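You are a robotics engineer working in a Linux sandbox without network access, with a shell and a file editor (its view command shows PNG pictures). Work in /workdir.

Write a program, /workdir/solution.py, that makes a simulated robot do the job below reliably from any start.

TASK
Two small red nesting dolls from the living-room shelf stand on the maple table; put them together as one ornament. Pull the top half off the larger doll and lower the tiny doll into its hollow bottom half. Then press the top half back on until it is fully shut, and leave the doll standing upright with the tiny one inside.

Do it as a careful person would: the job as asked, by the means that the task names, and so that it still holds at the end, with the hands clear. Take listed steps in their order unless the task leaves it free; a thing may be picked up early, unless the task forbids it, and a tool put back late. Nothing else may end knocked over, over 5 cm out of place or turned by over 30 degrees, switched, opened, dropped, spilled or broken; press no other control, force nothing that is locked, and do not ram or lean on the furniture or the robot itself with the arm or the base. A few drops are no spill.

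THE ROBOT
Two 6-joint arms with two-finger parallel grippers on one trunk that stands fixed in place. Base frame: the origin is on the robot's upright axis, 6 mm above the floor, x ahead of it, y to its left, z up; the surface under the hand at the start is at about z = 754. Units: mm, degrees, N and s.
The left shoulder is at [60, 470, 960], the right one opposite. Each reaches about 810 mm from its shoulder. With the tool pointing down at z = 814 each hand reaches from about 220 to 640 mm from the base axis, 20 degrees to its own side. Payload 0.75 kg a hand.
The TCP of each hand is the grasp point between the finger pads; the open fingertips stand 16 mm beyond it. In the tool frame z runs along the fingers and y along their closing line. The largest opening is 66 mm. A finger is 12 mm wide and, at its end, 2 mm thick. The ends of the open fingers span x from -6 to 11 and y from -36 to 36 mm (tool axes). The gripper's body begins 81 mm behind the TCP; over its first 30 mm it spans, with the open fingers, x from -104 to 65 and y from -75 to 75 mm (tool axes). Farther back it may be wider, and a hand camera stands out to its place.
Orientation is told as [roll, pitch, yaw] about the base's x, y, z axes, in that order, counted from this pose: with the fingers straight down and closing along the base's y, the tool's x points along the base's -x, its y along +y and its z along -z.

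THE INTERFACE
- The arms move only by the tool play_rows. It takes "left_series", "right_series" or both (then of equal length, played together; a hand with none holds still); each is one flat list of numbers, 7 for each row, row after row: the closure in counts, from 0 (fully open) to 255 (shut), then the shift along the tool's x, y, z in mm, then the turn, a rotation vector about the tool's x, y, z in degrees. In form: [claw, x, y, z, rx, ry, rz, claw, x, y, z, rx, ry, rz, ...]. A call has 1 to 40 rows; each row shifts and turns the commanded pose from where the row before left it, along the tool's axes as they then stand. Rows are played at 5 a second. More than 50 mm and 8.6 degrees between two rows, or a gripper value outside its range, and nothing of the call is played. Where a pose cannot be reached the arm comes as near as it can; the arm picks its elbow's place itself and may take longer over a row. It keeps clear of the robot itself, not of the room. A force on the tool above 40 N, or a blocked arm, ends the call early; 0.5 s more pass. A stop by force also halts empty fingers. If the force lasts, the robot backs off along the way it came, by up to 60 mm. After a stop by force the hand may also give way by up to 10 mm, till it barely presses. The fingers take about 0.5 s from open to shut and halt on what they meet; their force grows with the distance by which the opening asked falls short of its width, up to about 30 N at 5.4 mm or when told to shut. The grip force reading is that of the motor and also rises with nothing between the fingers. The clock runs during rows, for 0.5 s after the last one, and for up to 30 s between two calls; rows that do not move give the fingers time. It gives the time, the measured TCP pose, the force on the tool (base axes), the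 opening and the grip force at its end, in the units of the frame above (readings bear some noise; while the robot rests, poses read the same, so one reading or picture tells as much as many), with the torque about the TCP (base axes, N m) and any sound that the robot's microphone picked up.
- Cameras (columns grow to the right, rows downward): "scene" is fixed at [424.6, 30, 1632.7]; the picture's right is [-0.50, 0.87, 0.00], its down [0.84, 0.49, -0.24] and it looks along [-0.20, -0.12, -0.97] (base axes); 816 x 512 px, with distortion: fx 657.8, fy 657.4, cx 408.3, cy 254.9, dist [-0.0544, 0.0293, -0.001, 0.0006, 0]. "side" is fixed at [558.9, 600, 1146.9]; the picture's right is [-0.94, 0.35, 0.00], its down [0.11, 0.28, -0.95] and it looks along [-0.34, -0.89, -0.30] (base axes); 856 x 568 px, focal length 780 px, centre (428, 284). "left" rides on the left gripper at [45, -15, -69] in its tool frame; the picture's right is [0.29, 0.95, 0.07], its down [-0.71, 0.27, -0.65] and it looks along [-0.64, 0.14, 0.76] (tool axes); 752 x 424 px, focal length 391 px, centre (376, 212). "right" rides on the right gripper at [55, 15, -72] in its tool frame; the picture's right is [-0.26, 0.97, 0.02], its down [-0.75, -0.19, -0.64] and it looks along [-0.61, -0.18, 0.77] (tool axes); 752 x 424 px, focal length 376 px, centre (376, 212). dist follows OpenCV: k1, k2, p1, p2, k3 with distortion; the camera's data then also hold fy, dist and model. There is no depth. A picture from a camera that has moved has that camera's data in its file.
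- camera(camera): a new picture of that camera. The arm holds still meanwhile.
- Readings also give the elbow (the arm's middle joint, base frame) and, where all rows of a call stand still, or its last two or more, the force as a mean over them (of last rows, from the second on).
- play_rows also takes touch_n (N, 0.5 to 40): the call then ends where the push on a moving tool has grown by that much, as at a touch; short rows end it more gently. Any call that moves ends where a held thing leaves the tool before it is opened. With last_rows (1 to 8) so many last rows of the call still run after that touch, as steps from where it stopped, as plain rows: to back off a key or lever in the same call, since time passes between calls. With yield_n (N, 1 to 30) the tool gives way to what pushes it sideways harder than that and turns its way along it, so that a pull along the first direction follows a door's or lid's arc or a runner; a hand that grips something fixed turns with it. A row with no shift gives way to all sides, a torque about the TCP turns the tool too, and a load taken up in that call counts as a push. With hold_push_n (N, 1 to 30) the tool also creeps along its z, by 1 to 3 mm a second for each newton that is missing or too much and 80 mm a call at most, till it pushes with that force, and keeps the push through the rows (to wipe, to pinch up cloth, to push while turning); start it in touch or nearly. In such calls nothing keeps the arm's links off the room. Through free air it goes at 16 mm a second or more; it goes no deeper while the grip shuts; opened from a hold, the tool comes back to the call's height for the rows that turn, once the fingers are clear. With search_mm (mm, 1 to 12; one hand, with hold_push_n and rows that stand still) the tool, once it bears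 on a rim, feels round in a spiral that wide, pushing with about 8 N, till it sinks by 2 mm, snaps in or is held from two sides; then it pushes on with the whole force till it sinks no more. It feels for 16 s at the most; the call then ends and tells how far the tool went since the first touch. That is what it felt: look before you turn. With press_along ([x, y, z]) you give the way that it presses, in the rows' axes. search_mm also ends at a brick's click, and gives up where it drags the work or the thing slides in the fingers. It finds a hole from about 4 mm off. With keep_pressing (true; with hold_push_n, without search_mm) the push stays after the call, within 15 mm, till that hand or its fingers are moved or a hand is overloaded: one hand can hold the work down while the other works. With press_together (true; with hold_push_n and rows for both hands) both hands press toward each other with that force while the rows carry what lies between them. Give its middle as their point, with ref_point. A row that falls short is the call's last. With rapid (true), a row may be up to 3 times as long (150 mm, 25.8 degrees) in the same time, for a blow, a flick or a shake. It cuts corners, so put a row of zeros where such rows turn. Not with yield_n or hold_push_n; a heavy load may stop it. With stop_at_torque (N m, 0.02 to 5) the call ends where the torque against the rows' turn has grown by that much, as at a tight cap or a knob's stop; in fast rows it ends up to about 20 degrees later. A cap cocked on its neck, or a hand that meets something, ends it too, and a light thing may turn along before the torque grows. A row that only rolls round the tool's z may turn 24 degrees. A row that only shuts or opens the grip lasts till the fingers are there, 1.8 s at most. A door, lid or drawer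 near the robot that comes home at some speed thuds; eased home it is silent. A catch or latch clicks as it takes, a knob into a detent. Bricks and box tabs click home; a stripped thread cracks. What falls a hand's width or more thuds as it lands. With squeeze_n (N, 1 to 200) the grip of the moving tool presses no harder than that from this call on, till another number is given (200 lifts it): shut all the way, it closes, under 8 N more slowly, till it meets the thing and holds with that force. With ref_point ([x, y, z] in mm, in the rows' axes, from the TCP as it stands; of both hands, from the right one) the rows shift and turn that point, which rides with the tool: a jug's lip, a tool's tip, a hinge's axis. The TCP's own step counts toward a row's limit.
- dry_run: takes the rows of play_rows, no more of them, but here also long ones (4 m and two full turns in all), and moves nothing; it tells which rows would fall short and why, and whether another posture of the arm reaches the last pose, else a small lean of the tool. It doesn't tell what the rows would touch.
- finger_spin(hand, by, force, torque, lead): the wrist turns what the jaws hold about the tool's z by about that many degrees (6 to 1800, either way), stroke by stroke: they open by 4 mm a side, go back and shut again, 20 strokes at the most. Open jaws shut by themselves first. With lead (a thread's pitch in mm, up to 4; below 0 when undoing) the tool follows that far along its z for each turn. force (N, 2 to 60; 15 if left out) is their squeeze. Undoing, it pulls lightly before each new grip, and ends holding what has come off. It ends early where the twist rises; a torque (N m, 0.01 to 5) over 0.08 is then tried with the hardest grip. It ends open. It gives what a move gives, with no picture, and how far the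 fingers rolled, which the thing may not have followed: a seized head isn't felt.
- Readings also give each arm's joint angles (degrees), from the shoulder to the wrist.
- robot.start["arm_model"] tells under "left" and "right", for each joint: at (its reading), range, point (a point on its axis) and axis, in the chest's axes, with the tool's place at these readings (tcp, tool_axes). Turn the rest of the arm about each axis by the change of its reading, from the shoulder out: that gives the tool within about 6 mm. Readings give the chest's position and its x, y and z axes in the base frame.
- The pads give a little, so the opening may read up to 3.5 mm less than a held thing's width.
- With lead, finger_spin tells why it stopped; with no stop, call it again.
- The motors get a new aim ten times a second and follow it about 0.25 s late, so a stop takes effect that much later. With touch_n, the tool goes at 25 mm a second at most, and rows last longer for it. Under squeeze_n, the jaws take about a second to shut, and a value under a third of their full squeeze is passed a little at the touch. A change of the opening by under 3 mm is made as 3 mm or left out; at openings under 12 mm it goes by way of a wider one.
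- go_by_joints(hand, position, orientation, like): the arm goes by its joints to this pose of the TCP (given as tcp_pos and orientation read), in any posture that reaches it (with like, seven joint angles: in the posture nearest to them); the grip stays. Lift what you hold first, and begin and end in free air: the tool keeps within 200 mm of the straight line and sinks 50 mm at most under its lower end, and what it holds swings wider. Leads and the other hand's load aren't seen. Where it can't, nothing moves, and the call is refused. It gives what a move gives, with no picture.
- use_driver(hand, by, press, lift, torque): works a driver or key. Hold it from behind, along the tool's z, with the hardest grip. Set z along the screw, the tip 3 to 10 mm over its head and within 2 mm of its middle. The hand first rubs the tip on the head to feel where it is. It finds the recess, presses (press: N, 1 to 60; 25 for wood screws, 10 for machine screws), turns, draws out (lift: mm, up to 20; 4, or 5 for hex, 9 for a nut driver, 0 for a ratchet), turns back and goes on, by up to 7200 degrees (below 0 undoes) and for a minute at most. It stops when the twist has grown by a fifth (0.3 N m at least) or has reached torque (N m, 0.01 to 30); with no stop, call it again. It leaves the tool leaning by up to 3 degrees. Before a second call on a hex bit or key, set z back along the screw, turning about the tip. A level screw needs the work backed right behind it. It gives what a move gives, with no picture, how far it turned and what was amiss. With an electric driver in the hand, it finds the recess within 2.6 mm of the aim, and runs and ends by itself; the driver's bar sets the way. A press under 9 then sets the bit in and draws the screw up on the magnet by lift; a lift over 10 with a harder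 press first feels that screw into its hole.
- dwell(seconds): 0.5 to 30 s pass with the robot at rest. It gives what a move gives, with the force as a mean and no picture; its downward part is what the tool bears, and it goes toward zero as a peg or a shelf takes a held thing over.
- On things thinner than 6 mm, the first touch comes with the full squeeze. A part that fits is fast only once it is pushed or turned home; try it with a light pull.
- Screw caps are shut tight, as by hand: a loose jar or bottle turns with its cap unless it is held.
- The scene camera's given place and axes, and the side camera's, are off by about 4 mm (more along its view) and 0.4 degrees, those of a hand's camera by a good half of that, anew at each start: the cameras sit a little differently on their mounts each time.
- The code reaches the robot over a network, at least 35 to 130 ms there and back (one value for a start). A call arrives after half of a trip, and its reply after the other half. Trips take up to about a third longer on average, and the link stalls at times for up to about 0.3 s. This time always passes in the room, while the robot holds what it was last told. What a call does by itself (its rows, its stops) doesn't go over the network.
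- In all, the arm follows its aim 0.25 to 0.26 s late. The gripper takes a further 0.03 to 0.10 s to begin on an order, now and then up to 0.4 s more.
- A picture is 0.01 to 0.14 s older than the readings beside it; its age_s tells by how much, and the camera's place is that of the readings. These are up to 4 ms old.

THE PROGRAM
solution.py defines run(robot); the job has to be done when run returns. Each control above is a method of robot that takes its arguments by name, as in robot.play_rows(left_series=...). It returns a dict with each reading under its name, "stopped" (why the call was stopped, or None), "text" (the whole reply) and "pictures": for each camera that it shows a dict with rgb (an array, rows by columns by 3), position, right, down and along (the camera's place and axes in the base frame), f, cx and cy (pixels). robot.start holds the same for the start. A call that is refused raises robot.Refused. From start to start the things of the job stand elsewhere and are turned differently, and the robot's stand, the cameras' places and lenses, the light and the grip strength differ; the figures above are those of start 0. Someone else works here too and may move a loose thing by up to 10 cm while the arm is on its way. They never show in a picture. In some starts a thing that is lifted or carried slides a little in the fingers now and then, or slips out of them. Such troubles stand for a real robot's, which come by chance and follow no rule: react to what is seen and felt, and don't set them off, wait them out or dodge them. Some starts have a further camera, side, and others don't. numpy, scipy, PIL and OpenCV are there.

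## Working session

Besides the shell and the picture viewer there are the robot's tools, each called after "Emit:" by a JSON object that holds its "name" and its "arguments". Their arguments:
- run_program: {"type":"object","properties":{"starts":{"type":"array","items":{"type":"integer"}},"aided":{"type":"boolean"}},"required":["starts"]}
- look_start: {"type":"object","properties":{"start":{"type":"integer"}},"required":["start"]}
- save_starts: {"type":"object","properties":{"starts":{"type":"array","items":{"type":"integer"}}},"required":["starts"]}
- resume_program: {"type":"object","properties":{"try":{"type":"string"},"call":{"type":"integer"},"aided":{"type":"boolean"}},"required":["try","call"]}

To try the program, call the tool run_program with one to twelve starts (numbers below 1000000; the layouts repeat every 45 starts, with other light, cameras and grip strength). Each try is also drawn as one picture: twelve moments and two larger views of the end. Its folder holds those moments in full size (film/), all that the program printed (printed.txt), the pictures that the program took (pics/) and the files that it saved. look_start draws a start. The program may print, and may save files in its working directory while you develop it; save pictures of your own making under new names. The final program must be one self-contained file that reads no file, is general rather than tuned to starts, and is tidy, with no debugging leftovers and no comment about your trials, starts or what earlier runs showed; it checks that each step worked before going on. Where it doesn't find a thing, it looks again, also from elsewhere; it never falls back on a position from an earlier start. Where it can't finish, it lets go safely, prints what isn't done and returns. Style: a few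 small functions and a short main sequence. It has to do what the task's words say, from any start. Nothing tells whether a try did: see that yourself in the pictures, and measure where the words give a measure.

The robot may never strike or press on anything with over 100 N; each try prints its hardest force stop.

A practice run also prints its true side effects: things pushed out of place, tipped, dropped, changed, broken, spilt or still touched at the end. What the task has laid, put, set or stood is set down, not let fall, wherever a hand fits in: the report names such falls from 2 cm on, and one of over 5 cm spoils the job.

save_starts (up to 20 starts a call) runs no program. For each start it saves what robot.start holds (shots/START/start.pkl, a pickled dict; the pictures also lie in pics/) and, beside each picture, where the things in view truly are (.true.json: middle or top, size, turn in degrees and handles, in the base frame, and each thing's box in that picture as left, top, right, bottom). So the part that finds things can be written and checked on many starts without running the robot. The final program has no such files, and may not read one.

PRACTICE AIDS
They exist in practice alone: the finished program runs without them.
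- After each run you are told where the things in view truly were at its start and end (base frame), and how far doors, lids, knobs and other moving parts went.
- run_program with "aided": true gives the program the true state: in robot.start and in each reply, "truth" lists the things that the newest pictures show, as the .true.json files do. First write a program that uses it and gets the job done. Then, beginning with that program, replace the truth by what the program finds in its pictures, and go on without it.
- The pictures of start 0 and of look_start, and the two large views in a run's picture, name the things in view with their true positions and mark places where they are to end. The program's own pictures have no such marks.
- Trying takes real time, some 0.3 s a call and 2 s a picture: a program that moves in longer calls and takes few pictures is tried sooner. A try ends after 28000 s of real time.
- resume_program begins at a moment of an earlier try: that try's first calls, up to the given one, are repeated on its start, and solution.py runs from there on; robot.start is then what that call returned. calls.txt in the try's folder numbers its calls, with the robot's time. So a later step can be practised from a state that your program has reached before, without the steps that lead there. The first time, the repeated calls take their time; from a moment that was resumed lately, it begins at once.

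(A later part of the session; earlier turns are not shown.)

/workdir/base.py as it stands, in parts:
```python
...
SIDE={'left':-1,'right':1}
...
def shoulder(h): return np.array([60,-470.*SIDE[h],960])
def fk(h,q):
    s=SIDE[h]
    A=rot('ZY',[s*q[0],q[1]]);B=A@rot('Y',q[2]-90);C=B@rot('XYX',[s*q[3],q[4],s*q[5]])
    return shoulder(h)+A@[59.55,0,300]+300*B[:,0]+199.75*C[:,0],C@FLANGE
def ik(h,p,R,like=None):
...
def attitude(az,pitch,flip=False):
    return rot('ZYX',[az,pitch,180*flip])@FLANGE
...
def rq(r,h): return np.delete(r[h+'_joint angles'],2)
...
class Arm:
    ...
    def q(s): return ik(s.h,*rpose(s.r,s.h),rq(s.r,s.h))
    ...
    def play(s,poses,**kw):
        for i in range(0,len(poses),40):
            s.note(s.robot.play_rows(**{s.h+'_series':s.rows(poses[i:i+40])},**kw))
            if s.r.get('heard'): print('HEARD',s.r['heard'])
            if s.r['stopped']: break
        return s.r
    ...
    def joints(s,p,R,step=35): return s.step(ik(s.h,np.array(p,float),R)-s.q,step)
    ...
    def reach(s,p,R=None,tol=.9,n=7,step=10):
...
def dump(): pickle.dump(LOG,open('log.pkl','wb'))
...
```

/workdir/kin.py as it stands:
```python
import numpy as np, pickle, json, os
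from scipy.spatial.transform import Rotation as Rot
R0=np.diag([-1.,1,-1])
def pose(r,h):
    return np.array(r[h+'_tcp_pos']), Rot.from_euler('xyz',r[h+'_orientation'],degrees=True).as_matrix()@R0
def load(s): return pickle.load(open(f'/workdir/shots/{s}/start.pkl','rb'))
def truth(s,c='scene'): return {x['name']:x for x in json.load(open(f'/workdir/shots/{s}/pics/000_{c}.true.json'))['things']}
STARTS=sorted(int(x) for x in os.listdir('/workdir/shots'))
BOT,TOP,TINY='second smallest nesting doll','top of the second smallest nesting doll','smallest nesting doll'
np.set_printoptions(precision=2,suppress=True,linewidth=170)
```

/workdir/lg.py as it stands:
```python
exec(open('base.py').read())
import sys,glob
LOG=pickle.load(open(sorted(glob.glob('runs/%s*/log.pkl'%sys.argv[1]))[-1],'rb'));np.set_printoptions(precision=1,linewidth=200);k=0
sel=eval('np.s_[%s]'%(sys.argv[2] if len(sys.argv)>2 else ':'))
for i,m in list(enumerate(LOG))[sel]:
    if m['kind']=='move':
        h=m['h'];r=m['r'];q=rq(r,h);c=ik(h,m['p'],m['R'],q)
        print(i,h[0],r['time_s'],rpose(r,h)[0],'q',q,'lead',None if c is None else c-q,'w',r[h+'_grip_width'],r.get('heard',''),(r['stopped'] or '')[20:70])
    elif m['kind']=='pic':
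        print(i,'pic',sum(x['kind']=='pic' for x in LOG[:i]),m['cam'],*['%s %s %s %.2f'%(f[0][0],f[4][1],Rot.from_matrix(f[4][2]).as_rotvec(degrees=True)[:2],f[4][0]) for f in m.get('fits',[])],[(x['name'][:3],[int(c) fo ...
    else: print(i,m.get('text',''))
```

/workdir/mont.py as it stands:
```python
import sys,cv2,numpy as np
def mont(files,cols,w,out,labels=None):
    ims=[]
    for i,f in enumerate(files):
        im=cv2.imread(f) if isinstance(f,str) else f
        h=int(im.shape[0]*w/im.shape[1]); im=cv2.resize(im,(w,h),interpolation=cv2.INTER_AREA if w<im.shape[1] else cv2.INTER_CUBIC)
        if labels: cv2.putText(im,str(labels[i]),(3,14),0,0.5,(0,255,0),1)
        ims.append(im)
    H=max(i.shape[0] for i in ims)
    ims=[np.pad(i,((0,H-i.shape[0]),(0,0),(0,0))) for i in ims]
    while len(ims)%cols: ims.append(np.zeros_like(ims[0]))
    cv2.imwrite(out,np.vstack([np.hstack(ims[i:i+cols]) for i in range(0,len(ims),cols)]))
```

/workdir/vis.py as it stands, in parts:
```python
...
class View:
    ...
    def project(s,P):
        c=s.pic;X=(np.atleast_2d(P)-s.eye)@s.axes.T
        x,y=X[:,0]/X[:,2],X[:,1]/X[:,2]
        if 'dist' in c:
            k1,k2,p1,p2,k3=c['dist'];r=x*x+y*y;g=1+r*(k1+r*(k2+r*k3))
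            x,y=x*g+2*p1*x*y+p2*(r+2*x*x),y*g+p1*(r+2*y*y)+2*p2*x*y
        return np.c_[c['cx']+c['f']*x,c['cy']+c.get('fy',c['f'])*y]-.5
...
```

```bash
cd /workdir && ls runs | tail -20 && python3 ov.py 022*6 2>&1 | tail -3; python3 lg.py 022*6 | tail -40
```

```text
017_start3
017_start5
017_start6
017_start7
018_start0
018_start5
019_start0
019_start5
020_start0
020_start5
020_start7
021_start0
021_start2
021_start5
021_start7
022_start2
022_start3
022_start5
022_start6
022_start7
46 pic 7 right [('sec', [471, 71, 766], 0), ('sma', [381, 7, 770], 0), ('top', [473, 71, 798], 2)]
47 r 59.9 [470.8  62.3 794.3] q [  43.9   57.    66.    75.2   30.9 -104.3] lead [ 0.1 -0.8  0.4  0.5 -0.5 -0.3] w 41.5  
48 pic 8 right [('sec', [476, 70, 766], 0), ('sma', [381, 7, 770], 0), ('top', [465, 71, 793], 22)]
49 r 61.3 [470.5  64.4 787.3] q [  44.    58.4   64.2   73.1   31.3 -100.3] lead [ 0.   0.8 -0.7 -0.7  0.5  0.8] w 41.5  
50 r 62.3 [472.3  65.3 786.4] q [  44.2   58.4   64.4   73.3   30.2 -100.9] lead [ 0.1 -0.8  0.6  0.2 -0.1 -0.3] w 41.8  
51 r 63.2 [471.6  65.1 786.6] q [  44.2   58.4   64.4   73.8   30.5 -101.8] lead [-0.3 -0.6  0.6 -0.3  0.5  0.2] w 41.5  
52 r 64.2 [471.5  65.  786.5] q [  44.2   58.4   64.5   73.8   30.5 -102.2] lead [-0.2 -0.7  0.7 -0.  -0.2 -0.3] w 41.5  
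53 r 65.1 [471.6  64.6 787.1] q [ 44.   58.6  63.8  72.3  31.4 -99.8] lead [-0.3  0.8 -0.5 -0.4  0.6  0.5] w 41.5  
54 r 66.1 [471.5  64.  786.6] q [  44.    58.4   64.2   72.6   30.9 -100.8] lead [ 0.1 -0.5  0.5 -0.4  0.   0.3] w 41.8  
55 r 67.0 [471.2  64.  786.5] q [  44.1   58.3   64.2   72.3   30.9 -101.3] lead [ 0.1 -0.6  0.9  0.1 -0.5 -0.2] w 41.8  
56 pic 9 right cup [480.   65.7 745.8] [ 1.5 -1.2] 0.51 [('sec', [479, 69, 767], 4), ('sma', [381, 7, 770], 0), ('top', [465, 74, 791], 34)]
57 r 68.4 [477.6  58.9 782.9] q [  42.1   60.3   62.9   77.5   35.1 -103. ] lead [-0.3  0.6 -0.3  0.6  0.4 -0.7] w 41.5  
58 r 69.5 [478.8  59.1 784. ] q [  42.1   60.3   62.6   77.2   35.2 -102.8] lead [-0.4 -0.7  0.1  0.6  0.5 -0.7] w 41.5  
59 r 70.5 [477.6  57.1 782.5] q [  41.8   60.3   62.9   77.4   35.8 -103.6] lead [-0.2 -0.6  0.4 -0.3  0.2  0.3] w 41.5  
60 r 71.6 [478.6  59.2 784.5] q [  42.    60.3   62.8   78.3   35.3 -104.2] lead [-0.  -0.7 -0.4 -0.1 -0.2 -0. ] w 41.5  
61 r 72.6 [477.9  58.5 783.4] q [  42.    60.3   62.9   78.    35.4 -104.4] lead [-0.4 -0.6  0.6  0.2  0.4 -0.4] w 41.5  
62 r 73.5 [477.8  57.6 782.7] q [  41.9   60.3   62.9   77.6   35.6 -104.2] lead [-0.3 -0.6  0.1  0.5  0.  -0.7] w 41.5  
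63 r 74.5 [479.   58.9 785.6] q [  41.9   60.3   62.6   77.7   35.6 -104.1] lead [-0.2 -0.7 -0.2  0.4 -0.3 -0.6] w 41.5  
64 r 76.4 [481.2  59.7 786.9] q [  41.9   60.3   62.4   78.1   35.2 -104.7] lead [-0.2 -0.7 -0.  -0.   0.1 -0. ] w 28.6  
65 pic 10 right [('sec', [482, 68, 766], 1), ('sma', [381, 7, 770], 0), ('top', [456, 89, 763], 107)]
66 r 77.6 [481.2  59.7 786.9] q [  41.9   60.3   62.4   78.1   35.2 -104.7] lead [-0.2 -0.7 -0.  -0.   0.1 -0. ] w 41.8  
67 pic 11 right cup [483.8  64.9 743.5] [-0.6 -3.9] 0.78 top [481.9  73.4 769.2] [ 0.8 -2.2] 0.30 [('sec', [482, 68, 766], 0), ('sma', [381, 7, 770], 0), ('top', [456, 89, 763], 107)]
68 r 79.8 [477.   20.9 809.9] q [  38.9   52.3   74.5   82.9   37.2 -112.8] lead [-0.1 -2.2  0.2 -0.2  0.   0.3] w 41.8  
69 r 84.5 [440.6  57.1 801.2] q [ 66.4  58.1  63.2 108.9 -46.7 -76. ] lead [ 0.1  0.4 -0.2 -0.3  0.   0.6] w 47.6  
70 pic 12 right cup [481.3  57.7 748.4] [-3.4 -2.5] 0.47 [('sec', [482, 68, 766], 0), ('sma', [381, 7, 770], 0), ('top', [456, 89, 763], 107)]
71 r 86.4 [473.8  57.4 787.4] q [ 63.9  64.8  52.5 111.5 -48.7 -85.8] lead [-0.1  0.6 -0.7  0.2 -0.4 -0.5] w 47.6  
72 r 87.5 [473.9  60.  793. ] q [ 64.1  64.8  51.5 111.9 -49.4 -86.7] lead [ 0.1 -0.8  0.3 -0.8  0.3  0.7] w 47.6  
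73 r 88.5 [471.9  57.4 785.9] q [ 64.   64.8  52.5 112.  -48.7 -86.7] lead [-0.1 -0.7 -0.2  0.3 -0.  -0.2] w 47.6  
74 r 89.5 [472.4  58.2 787.2] q [ 64.   64.8  52.4 111.9 -48.7 -87.1] lead [ 0.1 -0.8 -0.4 -0.5 -0.1  0.3] w 47.6  
75 pic 13 right cup [494.7  55.2 745.7] [-6.  -1.6] 0.51 [('sec', [482, 68, 766], 0), ('sma', [381, 7, 770], 0), ('top', [456, 89, 764], 106)]
76 r 91.0 [487.7  57.  781.8] q [ 62.7  68.2  45.7 115.9 -50.4 -93.7] lead [-0.   0.7 -0.7  0.1 -0.4 -0.3] w 47.6  
77 r 92.2 [489.   59.4 788. ] q [ 62.8  68.2  44.6 116.  -50.9 -94.4] lead [ 0.2 -0.7  0.4 -0.5  0.1  0.6] w 47.6  
78 r 93.3 [488.8  58.3 781.2] q [ 62.7  69.   44.1 116.3 -51.  -94.6] lead [ 0.3 -0.4  1.5 -0.7  0.5  1.1] w 47.6  
79 r 94.5 [488.4  58.9 784.9] q [ 62.9  69.1  43.5 116.1 -51.8 -95. ] lead [ 0.3 -0.8  0.2 -0.4 -0.2  0.4] w 47.6  
80 r 95.6 [487.6  58.4 784.1] q [ 63.   69.1  43.4 116.6 -52.1 -95.4] lead [ 0.3 -0.7  0.8 -0.2 -0.1  0.4] w 47.6  
81 r 96.5 [486.4  57.5 782.7] q [ 63.   69.1  43.5 117.3 -52.3 -96.1] lead [ 0.2 -0.7  0.6 -0.6  0.   0.7] w 47.6  
82 r 98.9 [487.1  57.8 784.3] q [ 63.   69.1  43.3 117.1 -52.4 -96. ] lead [ 0.2 -0.7  0.8 -0.4  0.1  0.6] w 25.8  
83 pic 14 right [('sec', [481, 62, 766], 1), ('sma', [381, 7, 770], 0), ('top', [455, 89, 763], 106)]
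84 r 100.1 [487.1  57.8 784.2] q [ 63.   69.1  43.3 117.1 -52.4 -96. ] lead [ 0.2 -0.7  0.8 -0.4  0.1  0.6] w 40.8  
85 pic 15 right cup [488.6  48.5 745.3] [-6.8 -0.9] 0.42 top [478.7  52.4 765.5] [-5.3 -1.6] 0.30 [('sec', [481, 62, 766], 0), ('sma', [381, 7, 770], 0), ('top', [455, 89, 763], 106)]
```

View /workdir/start0/pics/000_scene.png

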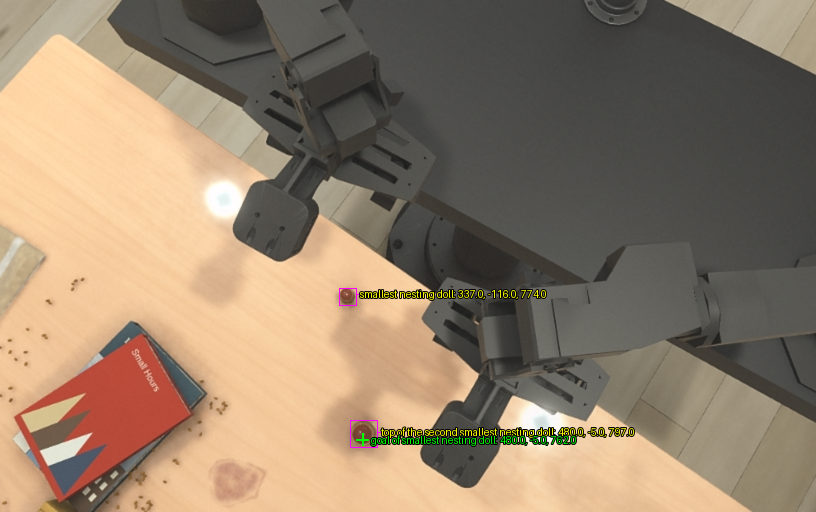

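View /workdir/pics/m.png

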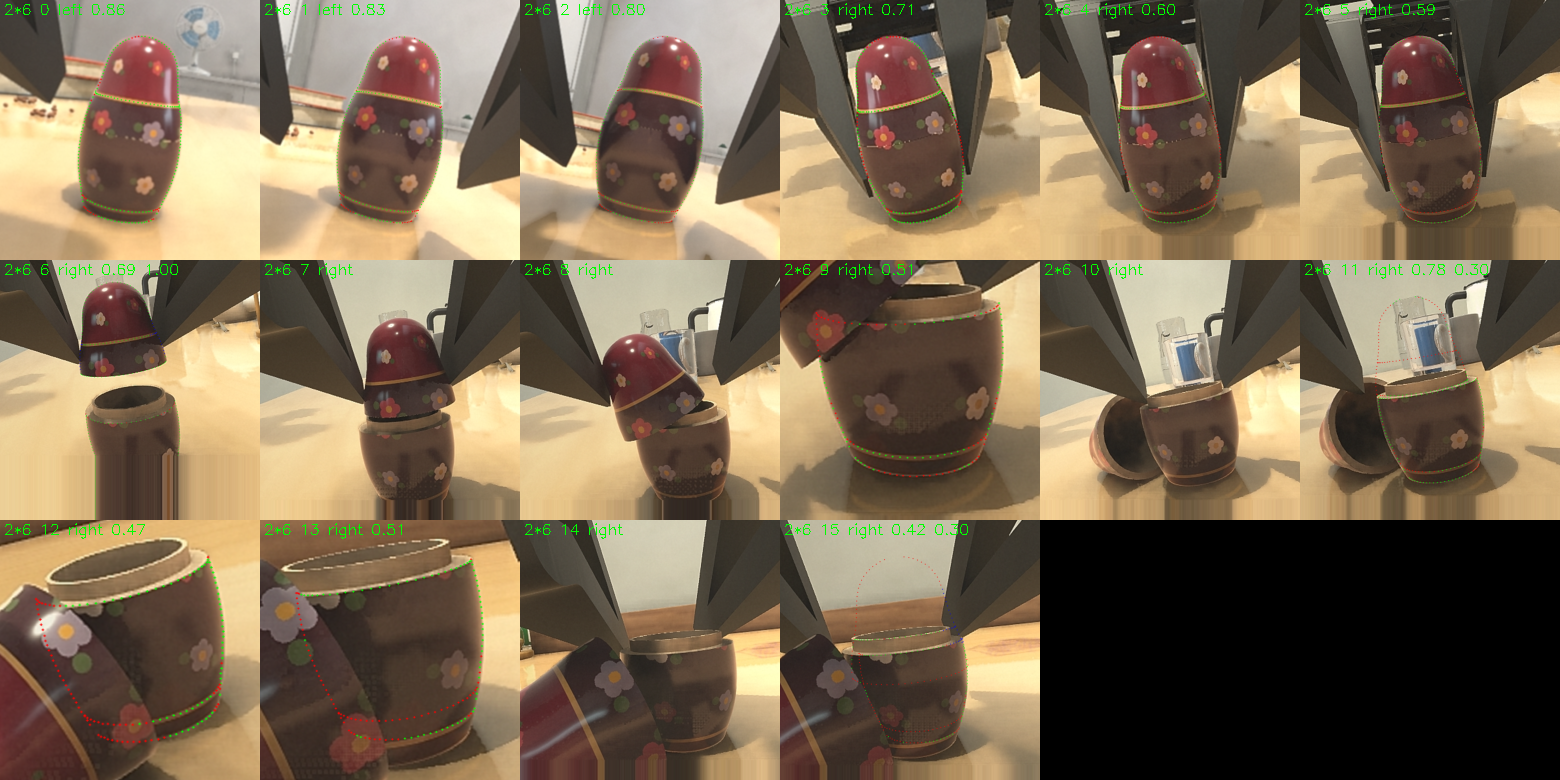

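```bash
cd /workdir && python3 lg.py 022*6 0:50; ls runs/022_start6 runs/022_start6/pics runs/022_start6/film; cat mont.py
```

```text
0 l 5.1 [477.6 128.5 803.4] q [  22.5   45.    89.8   73.2   54.5 -123.8] lead [-0.5  0.4  0.5 -0.1 -0.1 -0.2] w 50.0  
1 pic 0 left doll [484.6  75.4 752.5] [0.1 2.6] 0.86 [('sec', [473, 72, 766], 0), ('sma', [381, 7, 770], 0), ('top', [473, 72, 793], 0)]
2 l 7.2 [487.6 104.9 786.6] q [  24.3   50.8   81.8   72.    55.5 -118.3] lead [ 0.   0.6 -0.6 -0.3  0.   0.4] w 50.0  
3 l 8.3 [490.  103.4 786. ] q [  24.5   50.8   81.6   72.    54.6 -118.1] lead [ 0.1 -0.8  0.   0.1 -0.3 -0.2] w 50.0  
4 pic 1 left doll [482.7  74.8 754. ] [-0.1  2.7] 0.83 [('sec', [473, 72, 766], 0), ('sma', [381, 7, 770], 0), ('top', [473, 72, 793], 0)]
5 l 9.9 [484.2  84.2 778.1] q [  26.6   52.8   79.6   73.3   53.9 -117.2] lead [ 0.   0.4 -0.4 -0.2 -0.3  0.1] w 50.0  
6 pic 2 left doll [480.7  75.9 753.5] [0.  2.8] 0.80 [('sec', [473, 72, 766], 0), ('sma', [381, 7, 770], 0), ('top', [473, 72, 793], 0)]
7 l 11.1 [484.1  84.2 777.9] q [  26.6   52.8   79.6   73.3   53.9 -117.2] lead [-0.  -0.8  0.9 -0.4 -0.3 -0.1] w 50.0  
8 l 12.1 [481.1  86.3 774.2] q [  26.6   52.9   80.1   72.9   53.9 -117.1] lead [ 0.  -0.8  0.6 -0.3 -0.3 -0. ] w 50.0  
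9 l 13.0 [483.4  84.7 777.6] q [  26.6   52.8   79.6   73.1   54.  -116.9] lead [-0.1 -0.7 -0.1 -0.1  0.1 -0.2] w 50.0  
10 l 13.9 [482.2  84.7 775.1] q [  26.8   52.9   79.9   73.    53.5 -117.1] lead [-0.2 -0.9  0.7 -0.3 -0.1  0.1] w 50.0  
11 l 14.9 [483.1  84.1 776.7] q [  26.7   52.8   79.7   73.    53.8 -117. ] lead [-0.5 -0.7 -0.2 -0.1  0.2 -0.1] w 50.0  
12 l 15.8 [482.9  85.3 776.8] q [  26.6   52.8   79.6   72.9   54.1 -116.9] lead [-0.3 -0.7  0.8 -0.4 -0.  -0.1] w 50.0  
13 l 18.5 [482.4  85.7 776.4] q [  26.6   52.8   79.7   72.6   54.2 -116.8] lead [-0.3 -0.7  0.7 -0.1 -0.1 -0.2] w 32.3  
14 l 19.5 [482.4  85.7 776.4] q [  26.6   52.8   79.7   72.6   54.2 -116.8] lead [-0.3 -0.7  0.7 -0.1 -0.1 -0.2] w 32.0  
15 r 24.4 [467.5  11.2 803.5] q [  39.1   50.7   77.1   78.8   36.6 -107.1] lead [-0.2  0.6  0.4  1.2 -0.4 -1.2] w 44.9  
16 pic 3 right doll [474.   69.6 741.9] [-1.5 -3.9] 0.71 [('sec', [472, 72, 766], 0), ('sma', [381, 7, 770], 0), ('top', [472, 72, 793], 0)]
17 r 26.4 [468.2  44.2 798.4] q [  42.5   54.1   71.    77.1   32.  -105.9] lead [ 0.2  0.5 -0.3  0.2 -0.4 -0.2] w 44.9  
18 pic 4 right doll [474.1  69.2 742.9] [-1.4 -3.7] 0.60 [('sec', [472, 72, 766], 0), ('sma', [381, 7, 770], 0), ('top', [472, 72, 793], 0)]
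19 r 28.0 [470.5  63.9 791.1] q [  43.9   57.8   64.9   73.4   31.4 -100.7] lead [ 0.1  0.6 -0.5  0.3 -0.  -0.1] w 44.9  
20 pic 5 right doll [474.2  69.2 743.6] [-2.  -3.6] 0.59 [('sec', [472, 72, 766], 0), ('sma', [381, 7, 770], 0), ('top', [472, 72, 793], 0)]
21 r 29.2 [470.9  64.  791.3] q [  43.9   57.8   64.9   73.5   31.3 -101.4] lead [ 0.2 -0.5  0.4  0.3 -0.5 -0.2] w 44.9  
22 r 30.1 [470.9  63.8 791.1] q [  43.9   57.8   64.9   73.4   31.3 -101.6] lead [ 0.2 -0.6  0.6  0.4 -0.7 -0.5] w 44.9  
23 r 31.1 [471.4  63.  790.3] q [  43.9   57.8   64.9   72.9   31.  -101.3] lead [ 0.2 -0.6  0.7  0.8 -0.5 -1. ] w 44.9  
24 r 32.0 [471.5  63.7 789.7] q [ 44.   58.   64.2  71.5  31.3 -98.5] lead [-0.1  0.6 -0.2  0.4  0.4 -0.4] w 44.9  
25 r 33.0 [469.8  63.9 789.9] q [ 44.   58.   64.2  71.2  31.8 -98.5] lead [-0.2 -0.5  0.5  1.   0.  -0.9] w 44.9  
26 r 34.0 [471.6  63.9 790.1] q [ 44.   58.   64.2  71.5  31.3 -99. ] lead [-0.1 -0.6  0.6  0.5 -0.2 -0.5] w 44.9  
27 r 34.9 [470.6  64.4 790.6] q [ 44.   58.   64.2  72.   31.6 -99.9] lead [-0.1 -0.6  0.7  0.1  0.1 -0.1] w 44.9  
28 r 36.8 [470.1  64.2 790.2] q [  43.9   58.    64.4   72.3   31.7 -100. ] lead [-0.  -0.6  0.5 -0.2  0.   0. ] w 30.9  
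29 r 37.8 [470.1  64.1 790.2] q [ 43.9  58.   64.4  72.2  31.7 -99.9] lead [-0.  -0.6  0.5 -0.1  0.  -0.1] w 30.6  
30 r 39.9 [469.5  63.7 790.1] q [ 44.   57.8  64.4  71.3  31.7 -98.9] lead [-0.  -2.1  0.7  0.5  0.3 -0.6] w 30.6  
31 r 41.1 [468.9  63.  793.6] q [ 44.   57.3  64.8  70.8  31.7 -98.4] lead [-0.2 -2.   0.4  0.7  0.4 -0.7] w 30.6 pop 
32 r 42.6 [468.3  63.5 795.1] q [ 44.   57.1  64.8  70.7  31.9 -98.2] lead [-0.1 -2.2 -0.4  0.3  0.2 -0.4] w 30.6  
33 r 43.6 [468.5  63.6 796.5] q [ 44.   57.   64.8  70.5  31.9 -98. ] lead [-0.2 -2.2 -0.3  0.4  0.3 -0.4] w 30.6  
34 r 44.5 [470.   64.3 798.2] q [ 44.   57.   64.4  69.9  31.9 -97.4] lead [-0.2 -2.4  0.2  1.   0.1 -1. ] w 30.6  
35 r 45.7 [470.1  65.8 803.2] q [ 43.8  57.   63.9  70.9  33.  -98.3] lead [-0.3 -0.8 -0.3  0.3  0.5  0.1] w 30.6  
36 l 46.9 [482.2  84.9 776.5] q [  26.7   52.8   79.7   72.8   54.2 -117.1] lead [-0.4 -0.7  0.7 -0.3 -0.1  0.1] w 47.6  
37 l 49.0 [487.8 135.4 810.3] q [  20.9   46.3   85.7   69.7   58.5 -117.8] lead [-0.3 -2.   0.4 -0.5 -0.  -0.2] w 47.6  
38 l 52.0 [349.7 301.1 954.4] q [ 25.8 -17.  134.5  13.7  33.2 -23.9] lead [ 0.5 -1.1  0.4 -1.7 -0.3  1.7] w 47.6  
39 pic 6 right cup [473.6  67.5 743.9] [-2.  -3.4] 0.69 top [471.7  71.8 784.3] [-0.8 -3.4] 1.00 [('sec', [471, 71, 766], 0), ('sma', [381, 7, 770], 0), ('top', [472, 74, 807], 1)]
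40 r 53.5 [469.8  61.3 794.9] q [  43.7   57.    65.4   72.6   31.9 -100.5] lead [-0.1  0.5  0.1 -0.1 -0.3  0. ] w 30.6  
41 r 54.9 [471.3  62.7 797.3] q [  43.7   57.    65.2   73.1   31.7 -101.2] lead [ 0.1 -0.8 -0.2  0.5 -0.3 -0.3] w 30.6  
42 r 55.8 [469.9  61.9 795.4] q [  43.7   57.    65.7   74.    31.7 -102.1] lead [ 0.  -0.8  0.1 -0.2 -0.  -0.1] w 30.6  
43 r 56.8 [471.6  62.8 797. ] q [  43.7   57.    65.7   75.    31.3 -103.1] lead [-0.  -0.8 -0.4  0.   0.  -0.1] w 30.6  
44 r 57.7 [470.4  62.6 796.5] q [  43.7   57.    65.8   75.2   31.6 -103.8] lead [-0.1 -0.8  0.3  0.4  0.2 -0.2] w 30.6  
45 r 58.7 [471.2  62.7 795.6] q [  43.8   57.    65.9   75.3   31.  -104. ] lead [ 0.2 -0.8  0.5  0.4 -0.6 -0.6] w 30.6  
46 pic 7 right [('sec', [471, 71, 766], 0), ('sma', [381, 7, 770], 0), ('top', [473, 71, 798], 2)]
47 r 59.9 [470.8  62.3 794.3] q [  43.9   57.    66.    75.2   30.9 -104.3] lead [ 0.1 -0.8  0.4  0.5 -0.5 -0.3] w 41.5  
48 pic 8 right [('sec', [476, 70, 766], 0), ('sma', [381, 7, 770], 0), ('top', [465, 71, 793], 22)]
49 r 61.3 [470.5  64.4 787.3] q [  44.    58.4   64.2   73.1   31.3 -100.3] lead [ 0.   0.8 -0.7 -0.7  0.5  0.8] w 41.5  
runs/022_start6:
calls.txt
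film
film.png
log.pkl
pics
printed.txt
solution.py

runs/022_start6/film:
00_0s.png
01_11s.png
02_19s.png
03_30s.png
04_37s.png
05_49s.png
06_55s.png
07_65s.png
08_70s.png
09_85s.png
10_91s.png
11_100s.png

runs/022_start6/pics:
000_left.json
000_left.png
000_right.json
000_right.png
000_scene.json
000_scene.png
000_side.json
000_side.png
003_left.json
003_left.png
006_left.json
006_left.png
008_left.json
008_left.png
021_right.json
021_right.png
023_right.json
023_right.png
025_right.json
025_right.png
048_right.json
048_right.png
056_right.json
056_right.png
058_right.json
058_right.png
068_right.json
068_right.png
079_right.json
079_right.png
081_right.json
081_right.png
085_right.json
085_right.png
090_right.json
090_right.png
100_right.json
100_right.png
102_right.json
102_right.png
import sys,cv2,numpy as np
def mont(files,cols,w,out,labels=None):
    ims=[]
    for i,f in enumerate(files):
        im=cv2.imread(f) if isinstance(f,str) else f
        h=int(im.shape[0]*w/im.shape[1]); im=cv2.resize(im,(w,h),interpolation=cv2.INTER_AREA if w<im.shape[1] else cv2.INTER_CUBIC)
        if labels: cv2.putText(im,str(labels[i]),(3,14),0,0.5,(0,255,0),1)
        ims.append(im)
    H=max(i.shape[0] for i in ims)
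    ims=[np.pad(i,((0,H-i.shape[0]),(0,0),(0,0))) for i in ims]
    while len(ims)%cols: ims.append(np.zeros_like(ims[0]))
    cv2.imwrite(out,np.vstack([np.hstack(ims[i:i+cols]) for i in range(0,len(ims),cols)]))
```

```bash
cd /workdir && cat > rect.py <<'EOF'
exec(open('base.py').read());exec(open('vis.py').read())
import kin,sys
from mont import mont
ims=[];L=[]
for s in eval(sys.argv[1]):
    r=kin.load(s);t=kin.truth(s);v=View(r['pictures']['scene']);z=t[kin.BOT]['foot_top_z'][0]
    b=np.array(t[kin.BOT]['centre']);y=np.array(t[kin.TINY]['centre'])
    X,Y=np.meshgrid(np.arange(800,100,-3.),np.arange(500,-1000,-3.) if s%45 in(21,33) else np.arange(450,-550,-3.),indexing='ij')
    u=v.project(np.c_[X.ravel(),Y.ravel(),np.full(X.size,z)]).astype(np.float32).reshape(*X.shape,2)
    ims.append(cv2.remap(v.rgb[...,::-1].copy(),u,None,cv2.INTER_LINEAR));L.append(s)
    print(s,b[:2],y[:2],'dist L/R big',[int(np.hypot(*(b-shoulder(h))[:2])) for h in SIDE],'tiny',[int(np.hypot(*(y-shoulder(h))[:2])) for h in SIDE],'rel',int(np.hypot(*(y-b)[:2])),int(np.degrees(np.arctan2(*(y-b)[1::-1]))))
mont(ims,int(sys.argv[2]),1560//int(sys.argv[2]),'pics/m.png',L)
EOF
python3 rect.py "range(45)" 7
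```

```text
0 [480.  -5.] [ 337. -116.] dist L/R big [634, 626] tiny [648, 449] rel 181 -142
1 [508. -58.] [468. -21.] dist L/R big [692, 608] tiny [638, 606] rel 54 137
2 [408.  71.] [292. -84.] dist L/R big [529, 643] tiny [600, 450] rel 193 -126
3 [439.  79.] [330.  89.] dist L/R big [544, 667] tiny [466, 620] rel 109 174
4 [442.   8.] [458. -85.] dist L/R big [599, 611] tiny [682, 553] rel 94 -80
5 [446.  92.] [366.  51.] dist L/R big [540, 681] tiny [518, 604] rel 89 -152
6 [473.  72.] [381.   7.] dist L/R big [573, 681] tiny [563, 574] rel 112 -144
7 [501.  92.] [436.  24.] dist L/R big [580, 714] tiny [583, 620] rel 94 -133
8 [439. -27.] [ 306. -121.] dist L/R big [625, 583] tiny [640, 426] rel 162 -144
9 [484. -27.] [ 373. -219.] dist L/R big [653, 613] tiny [756, 401] rel 221 -120
10 [417.  65.] [364. -16.] dist L/R big [539, 643] tiny [573, 546] rel 96 -123
11 [469.  17.] [609. -87.] dist L/R big [610, 635] tiny [782, 669] rel 174 -36
12 [489. 116.] [394.  46.] dist L/R big [556, 726] tiny [539, 614] rel 118 -143
13 [444.  98.] [539. 112.] dist L/R big [534, 685] tiny [598, 753] rel 96 8
14 [409.   9.] [ 451. -114.] dist L/R big [578, 592] tiny [702, 528] rel 129 -71
15 [434.  47.] [541. -31.] dist L/R big [564, 638] tiny [694, 651] rel 132 -36
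16 [431.  62.] [417. -72.] dist L/R big [551, 648] tiny [649, 534] rel 134 -95
17 [425.  39.] [ 403. -132.] dist L/R big [564, 626] tiny [692, 481] rel 172 -97
18 [499.  42.] [ 570. -145.] dist L/R big [613, 674] tiny [798, 604] rel 200 -69
19 [440. 101.] [382. -66.] dist L/R big [529, 685] tiny [625, 516] rel 176 -109
20 [409.  63.] [394. -34.] dist L/R big [536, 637] tiny [604, 549] rel 98 -98
21 [ 524. -723.] [ 461. -798.] dist L/R big [1280, 528] tiny [1329, 518] rel 97 -130
22 [420.  55.] [322.  37.] dist L/R big [549, 636] tiny [506, 570] rel 99 -169
23 [423.  10.] [548. -17.] dist L/R big [585, 601] tiny [689, 665] rel 127 -12
24 [429.  97.] [506.  25.] dist L/R big [524, 676] tiny [630, 666] rel 105 -43
25 [488. -46.] [ 462. -229.] dist L/R big [670, 602] tiny [806, 468] rel 184 -98
26 [441.  51.] [361. -56.] dist L/R big [566, 645] tiny [606, 511] rel 133 -126
27 [511.  57.] [501. -23.] dist L/R big [611, 693] tiny [661, 627] rel 80 -97
28 [411. 109.] [307.  21.] dist L/R big [503, 677] tiny [512, 549] rel 136 -139
29 [446. -14.] [372. -61.] dist L/R big [619, 597] tiny [615, 514] rel 87 -147
30 [431. 115.] [520. -21.] dist L/R big [513, 692] tiny [672, 642] rel 162 -56
31 [468. 148.] [591. 130.] dist L/R big [519, 740] tiny [630, 801] rel 124 -8
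32 [420.  -3.] [ 369. -112.] dist L/R big [594, 589] tiny [658, 472] rel 120 -115
33 [ 573. -672.] [ 570. -616.] dist L/R big [1251, 551] tiny [1199, 530] rel 56 93
34 [439.  12.] [432. -65.] dist L/R big [594, 613] tiny [651, 549] rel 77 -95
35 [431.  22.] [566. -51.] dist L/R big [581, 616] tiny [726, 656] rel 153 -28
36 [447. 138.] [528.  13.] dist L/R big [509, 720] tiny [654, 672] rel 148 -57
37 [484.  90.] [487. -65.] dist L/R big [569, 702] tiny [684, 588] rel 155 -88
38 [519.  63.] [397. -38.] dist L/R big [613, 703] tiny [609, 547] rel 158 -140
39 [423.   1.] [380.   9.] dist L/R big [593, 594] tiny [561, 576] rel 43 169
40 [443.  40.] [323. -89.] dist L/R big [575, 637] tiny [617, 462] rel 176 -132
41 [500. -28.] [ 504. -209.] dist L/R big [664, 623] tiny [811, 515] rel 181 -88
42 [473.  44.] [341.  25.] dist L/R big [593, 659] tiny [526, 569] rel 133 -171
43 [445.  18.] [485. -66.] dist L/R big [593, 621] tiny [684, 586] rel 93 -64
44 [476.  67.] [497. -44.] dist L/R big [579, 679] tiny [674, 610] rel 112 -79
```

View /workdir/pics/m.png

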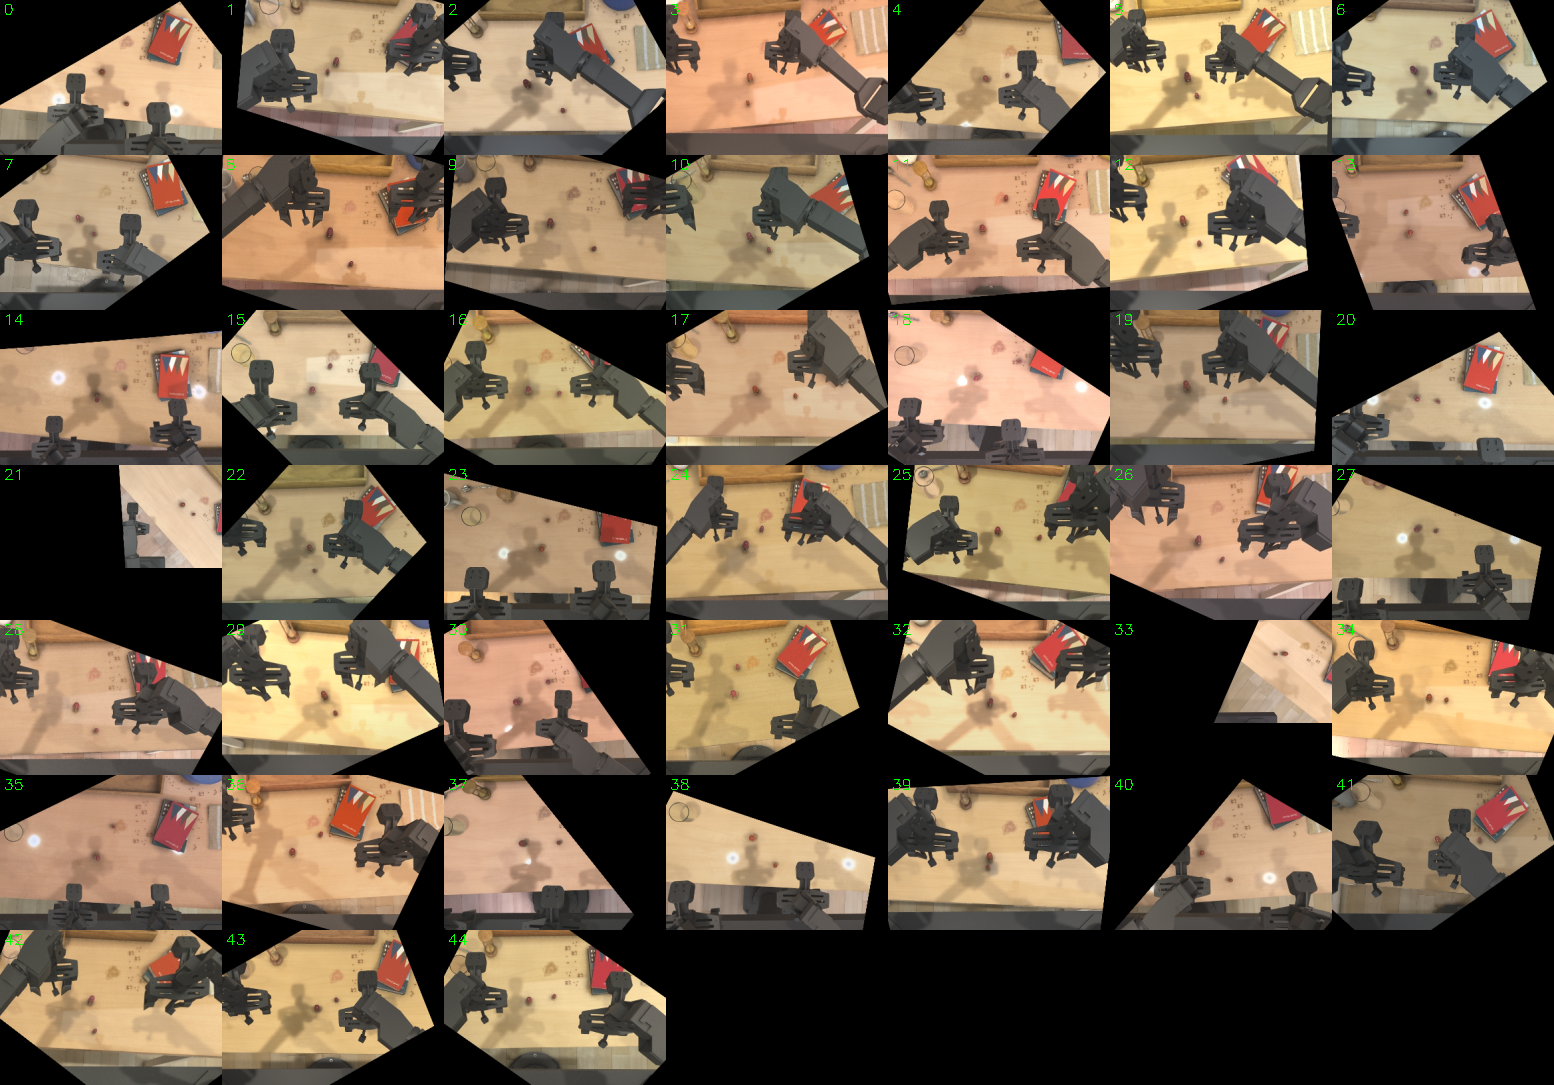

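```bash
cd /workdir && python3 -c "
from mont import mont
import glob,kin
F=sorted(glob.glob('shots/21/pics/*.png'))+sorted(glob.glob('shots/33/pics/*.png'))
mont(F,3,520,'pics/m.png',F)
for s in (21,33,18,0):
    r=kin.load(s);print(s,r['left_tcp_pos'],r['right_tcp_pos'],r['left_orientation'],r['right_orientation'])
    T={}
    for c in r['pictures']: T.update(kin.truth(s,c))
    for k,x in T.items(): print('  ',k,{a:b for a,b in x.items() if a in('centre','size','yaw','top')})
"
```

```text
21 [289.1, -21.9, 974.2] [378.2, -428.0, 1038.7] [1.0, 0.3, 0.0] [-0.2, 0.7, 0.1]
   second smallest nesting doll {'centre': [524.0, -723.0, 777.0], 'size': [34.0, 34.0, 30.0], 'yaw': 52.0}
   smallest nesting doll {'centre': [461.0, -798.0, 781.0], 'size': [23.0, 23.0, 39.0], 'yaw': 155.0}
   top of the second smallest nesting doll {'centre': [524.0, -723.0, 805.0], 'size': [34.0, 34.0, 33.0], 'yaw': 52.0}
33 [286.9, -33.4, 975.1] [173.9, -810.4, 1029.5] [1.0, 0.5, -0.2] [0.8, 0.3, 0.0]
   second smallest nesting doll {'centre': [573.0, -672.0, 778.0], 'size': [34.0, 34.0, 30.0], 'yaw': 48.0}
   smallest nesting doll {'centre': [570.0, -616.0, 782.0], 'size': [23.0, 23.0, 39.0], 'yaw': 149.0}
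   poetry book {'centre': [457.0, -1043.0, 796.0], 'size': [125.0, 190.0, 18.0], 'yaw': 58.0}
   travel book {'centre': [457.0, -1044.0, 775.0], 'size': [140.0, 210.0, 24.0], 'yaw': 71.0}
18 [381.2, 171.2, 991.1] [333.0, -119.3, 1036.7] [0.6, 0.7, 0.0] [-0.7, 0.6, 0.0]
   second smallest nesting doll {'centre': [499.0, 42.0, 769.0], 'size': [33.0, 33.0, 28.0], 'yaw': 70.0}
   smallest nesting doll {'centre': [570.0, -145.0, 773.0], 'size': [22.0, 22.0, 37.0], 'yaw': -91.0}
   top of the second smallest nesting doll {'centre': [499.0, 42.0, 796.0], 'size': [32.0, 32.0, 31.0], 'yaw': 70.0}
   tumbler {'centre': [596.0, 321.0, 801.0], 'size': [80.0, 78.0, 92.0], 'yaw': 81.0}
   poetry book {'centre': [609.0, -285.0, 788.0], 'size': [125.0, 190.0, 18.0], 'yaw': 62.0}
   tea timer {'centre': [755.0, 179.0, 817.0], 'size': [56.0, 56.0, 125.0], 'yaw': 88.0}
   travel book {'centre': [609.0, -286.0, 767.0], 'size': [140.0, 210.0, 24.0], 'yaw': 75.0}
0 [344.1, 83.6, 1028.2] [265.7, -116.5, 1077.8] [0.5, 0.5, -0.2] [-0.5, 0.3, 0.0]
   second smallest nesting doll {'centre': [480.0, -5.0, 769.0], 'size': [34.0, 34.0, 30.0], 'yaw': 69.0}
   smallest nesting doll {'centre': [337.0, -116.0, 774.0], 'size': [23.0, 23.0, 39.0], 'yaw': 68.0}
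   top of the second smallest nesting doll {'centre': [480.0, -5.0, 797.0], 'size': [34.0, 34.0, 32.0], 'yaw': 69.0}
   tumbler {'centre': [672.0, 242.0, 800.0], 'size': [80.0, 78.0, 92.0], 'yaw': 128.0}
```

View /workdir/pics/m.png

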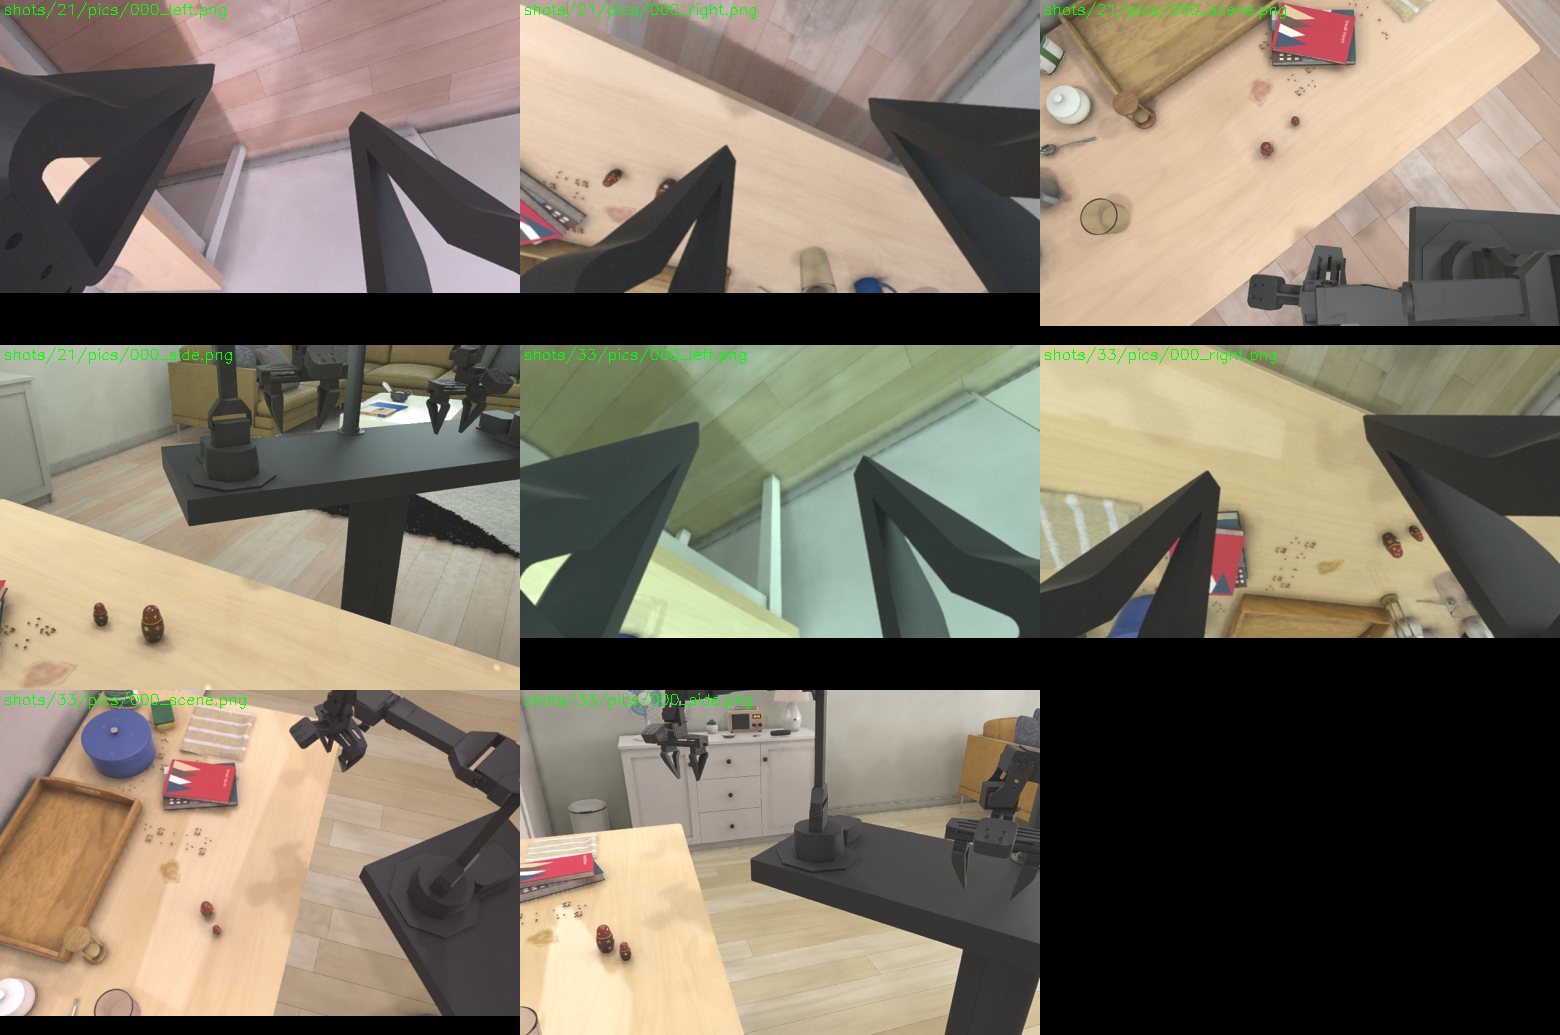

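```bash
cd /workdir && cat > e.py <<'EOF'
def run(robot):
    T=Arm(robot,'right',claw=130)
    T.joints([460,50,830],attitude(72,45));T.reach(np.array([460,50,830.]),attitude(72,45))
    c0=ik('right',T.p,T.R,T.q);out=[]
    for j,(amp,st) in {0:(.5,.05),2:(.9,.08),4:(.9,.08),3:(1,.12),1:(2.4,.2)}.items():
        seq=np.r_[np.arange(0,amp,st),np.arange(amp,-amp,-st),np.arange(-amp,0,st)]
        for x in seq:
            c=c0.copy();c[j]+=x;T.play([fk('right',c)])
            out.append((j,x,ik('right',T.p,T.R,T.q),T.q,T.pos,rq(T.r,'right')))
    pickle.dump(out,open('ramp.pkl','wb'))
EOF
cat base.py e.py > solution.py
```

```text
(no output)
```

Emit:
{"name": "run_program", "arguments": {"starts": [2,5], "aided": true}}

```text
start 2: the program ran to its end; ended at 174 s after 220 calls; force stops 0; side effects: none; picture: runs/023_start2/film.png
truly, at the start (base frame, mm): second smallest nesting doll middle [408.0, 71.0, 772.0], turned 102.0 degrees; smallest nesting doll middle [292.0, -84.0, 777.0], turned 177.0 degrees; top of the second smallest nesting doll middle [408.0, 71.0, 800.0], turned 102.0 degrees; poetry book middle [551.0, -196.0, 791.0], turned 114.0 degrees; travel book middle [551.0, -196.0, 770.0], turned 127.0 degrees; tumbler middle [496.0, 428.0, 804.0], turned 148.0 degrees; tea timer middle [654.0, 300.0, 820.0], turned 82.0 degrees
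truly, at the end (base frame, mm): second smallest nesting doll middle [408.0, 71.0, 772.0], turned 102.0 degrees; smallest nesting doll middle [292.0, -84.0, 777.0], turned 177.0 degrees; top of the second smallest nesting doll middle [408.0, 71.0, 800.0], turned 102.0 degrees; poetry book middle [551.0, -196.0, 791.0], turned 114.0 degrees; travel book middle [551.0, -196.0, 770.0], turned 127.0 degrees; tea timer middle [654.0, 300.0, 820.0], turned 82.0 degrees; tumbler middle [496.0, 428.0, 804.0], turned 148.0 degrees; wooden tray middle [859.0, 44.0, 789.0], turned 90.0 degrees

start 5: the program ran to its end; ended at 190 s after 219 calls; force stops 0; side effects: none; picture: runs/023_start5/film.png
truly, at the start (base frame, mm): second smallest nesting doll middle [446.0, 92.0, 780.0], turned 103.0 degrees; smallest nesting doll middle [366.0, 51.0, 785.0], turned 51.0 degrees; top of the second smallest nesting doll middle [446.0, 92.0, 808.0], turned 103.0 degrees; tea timer middle [637.0, 326.0, 828.0], turned 46.0 degrees; poetry book middle [632.0, -234.0, 798.0], turned 49.0 degrees; travel book middle [632.0, -234.0, 777.0], turned 62.0 degrees; tumbler middle [628.0, 419.0, 811.0], turned 40.0 degrees
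truly, at the end (base frame, mm): second smallest nesting doll middle [446.0, 92.0, 780.0], turned 103.0 degrees; smallest nesting doll middle [366.0, 51.0, 785.0], turned 51.0 degrees; top of the second smallest nesting doll middle [446.0, 92.0, 808.0], turned 103.0 degrees; tea timer middle [637.0, 326.0, 828.0], turned 46.0 degrees; poetry book middle [632.0, -234.0, 798.0], turned 49.0 degrees; travel book middle [632.0, -234.0, 777.0], turned 62.0 degrees; tumbler middle [628.0, 419.0, 811.0], turned 40.0 degrees; wooden tray middle [898.0, 96.0, 796.0], turned 95.0 degrees
```

```bash
cd /workdir && cat > an.py <<'EOF'
import pickle,numpy as np,cv2
from mont import mont
ims=[];L=[]
for s in (2,5):
    o=pickle.load(open(f'runs/023_start{s}/ramp.pkl','rb'))
    for j in (0,2,4,3,1):
        c=np.array([x[2][j] for x in o if x[0]==j]);q=np.array([x[3][j] for x in o if x[0]==j])
        im=np.full((300,300,3),255,np.uint8);k=280/np.ptp(c)
        P=np.c_[150+(c-c.mean())*k,150-(q-q.mean())*k].astype(np.int32);cv2.polylines(im,[P],False,(255,0,0))
        for p in P: cv2.circle(im,tuple(map(int,p)),2,(0,0,255),-1)
        ims.append(im);L.append('s%d j%d span %.2f'%(s,j,np.ptp(c)))
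        print(s,j,'lead',(c-q).min().round(2),(c-q).max().round(2))
mont(ims,5,300,'pics/m.png',L)
EOF
python3 an.py
```

```text
2 0 lead -0.2 0.22
2 2 lead -0.43 0.59
2 4 lead -0.88 0.29
2 3 lead -0.78 0.91
2 1 lead -2.17 0.77
5 0 lead -0.24 0.2
5 2 lead -0.5 0.53
5 4 lead -0.74 0.34
5 3 lead -0.68 0.85
5 1 lead -2.27 0.81
```

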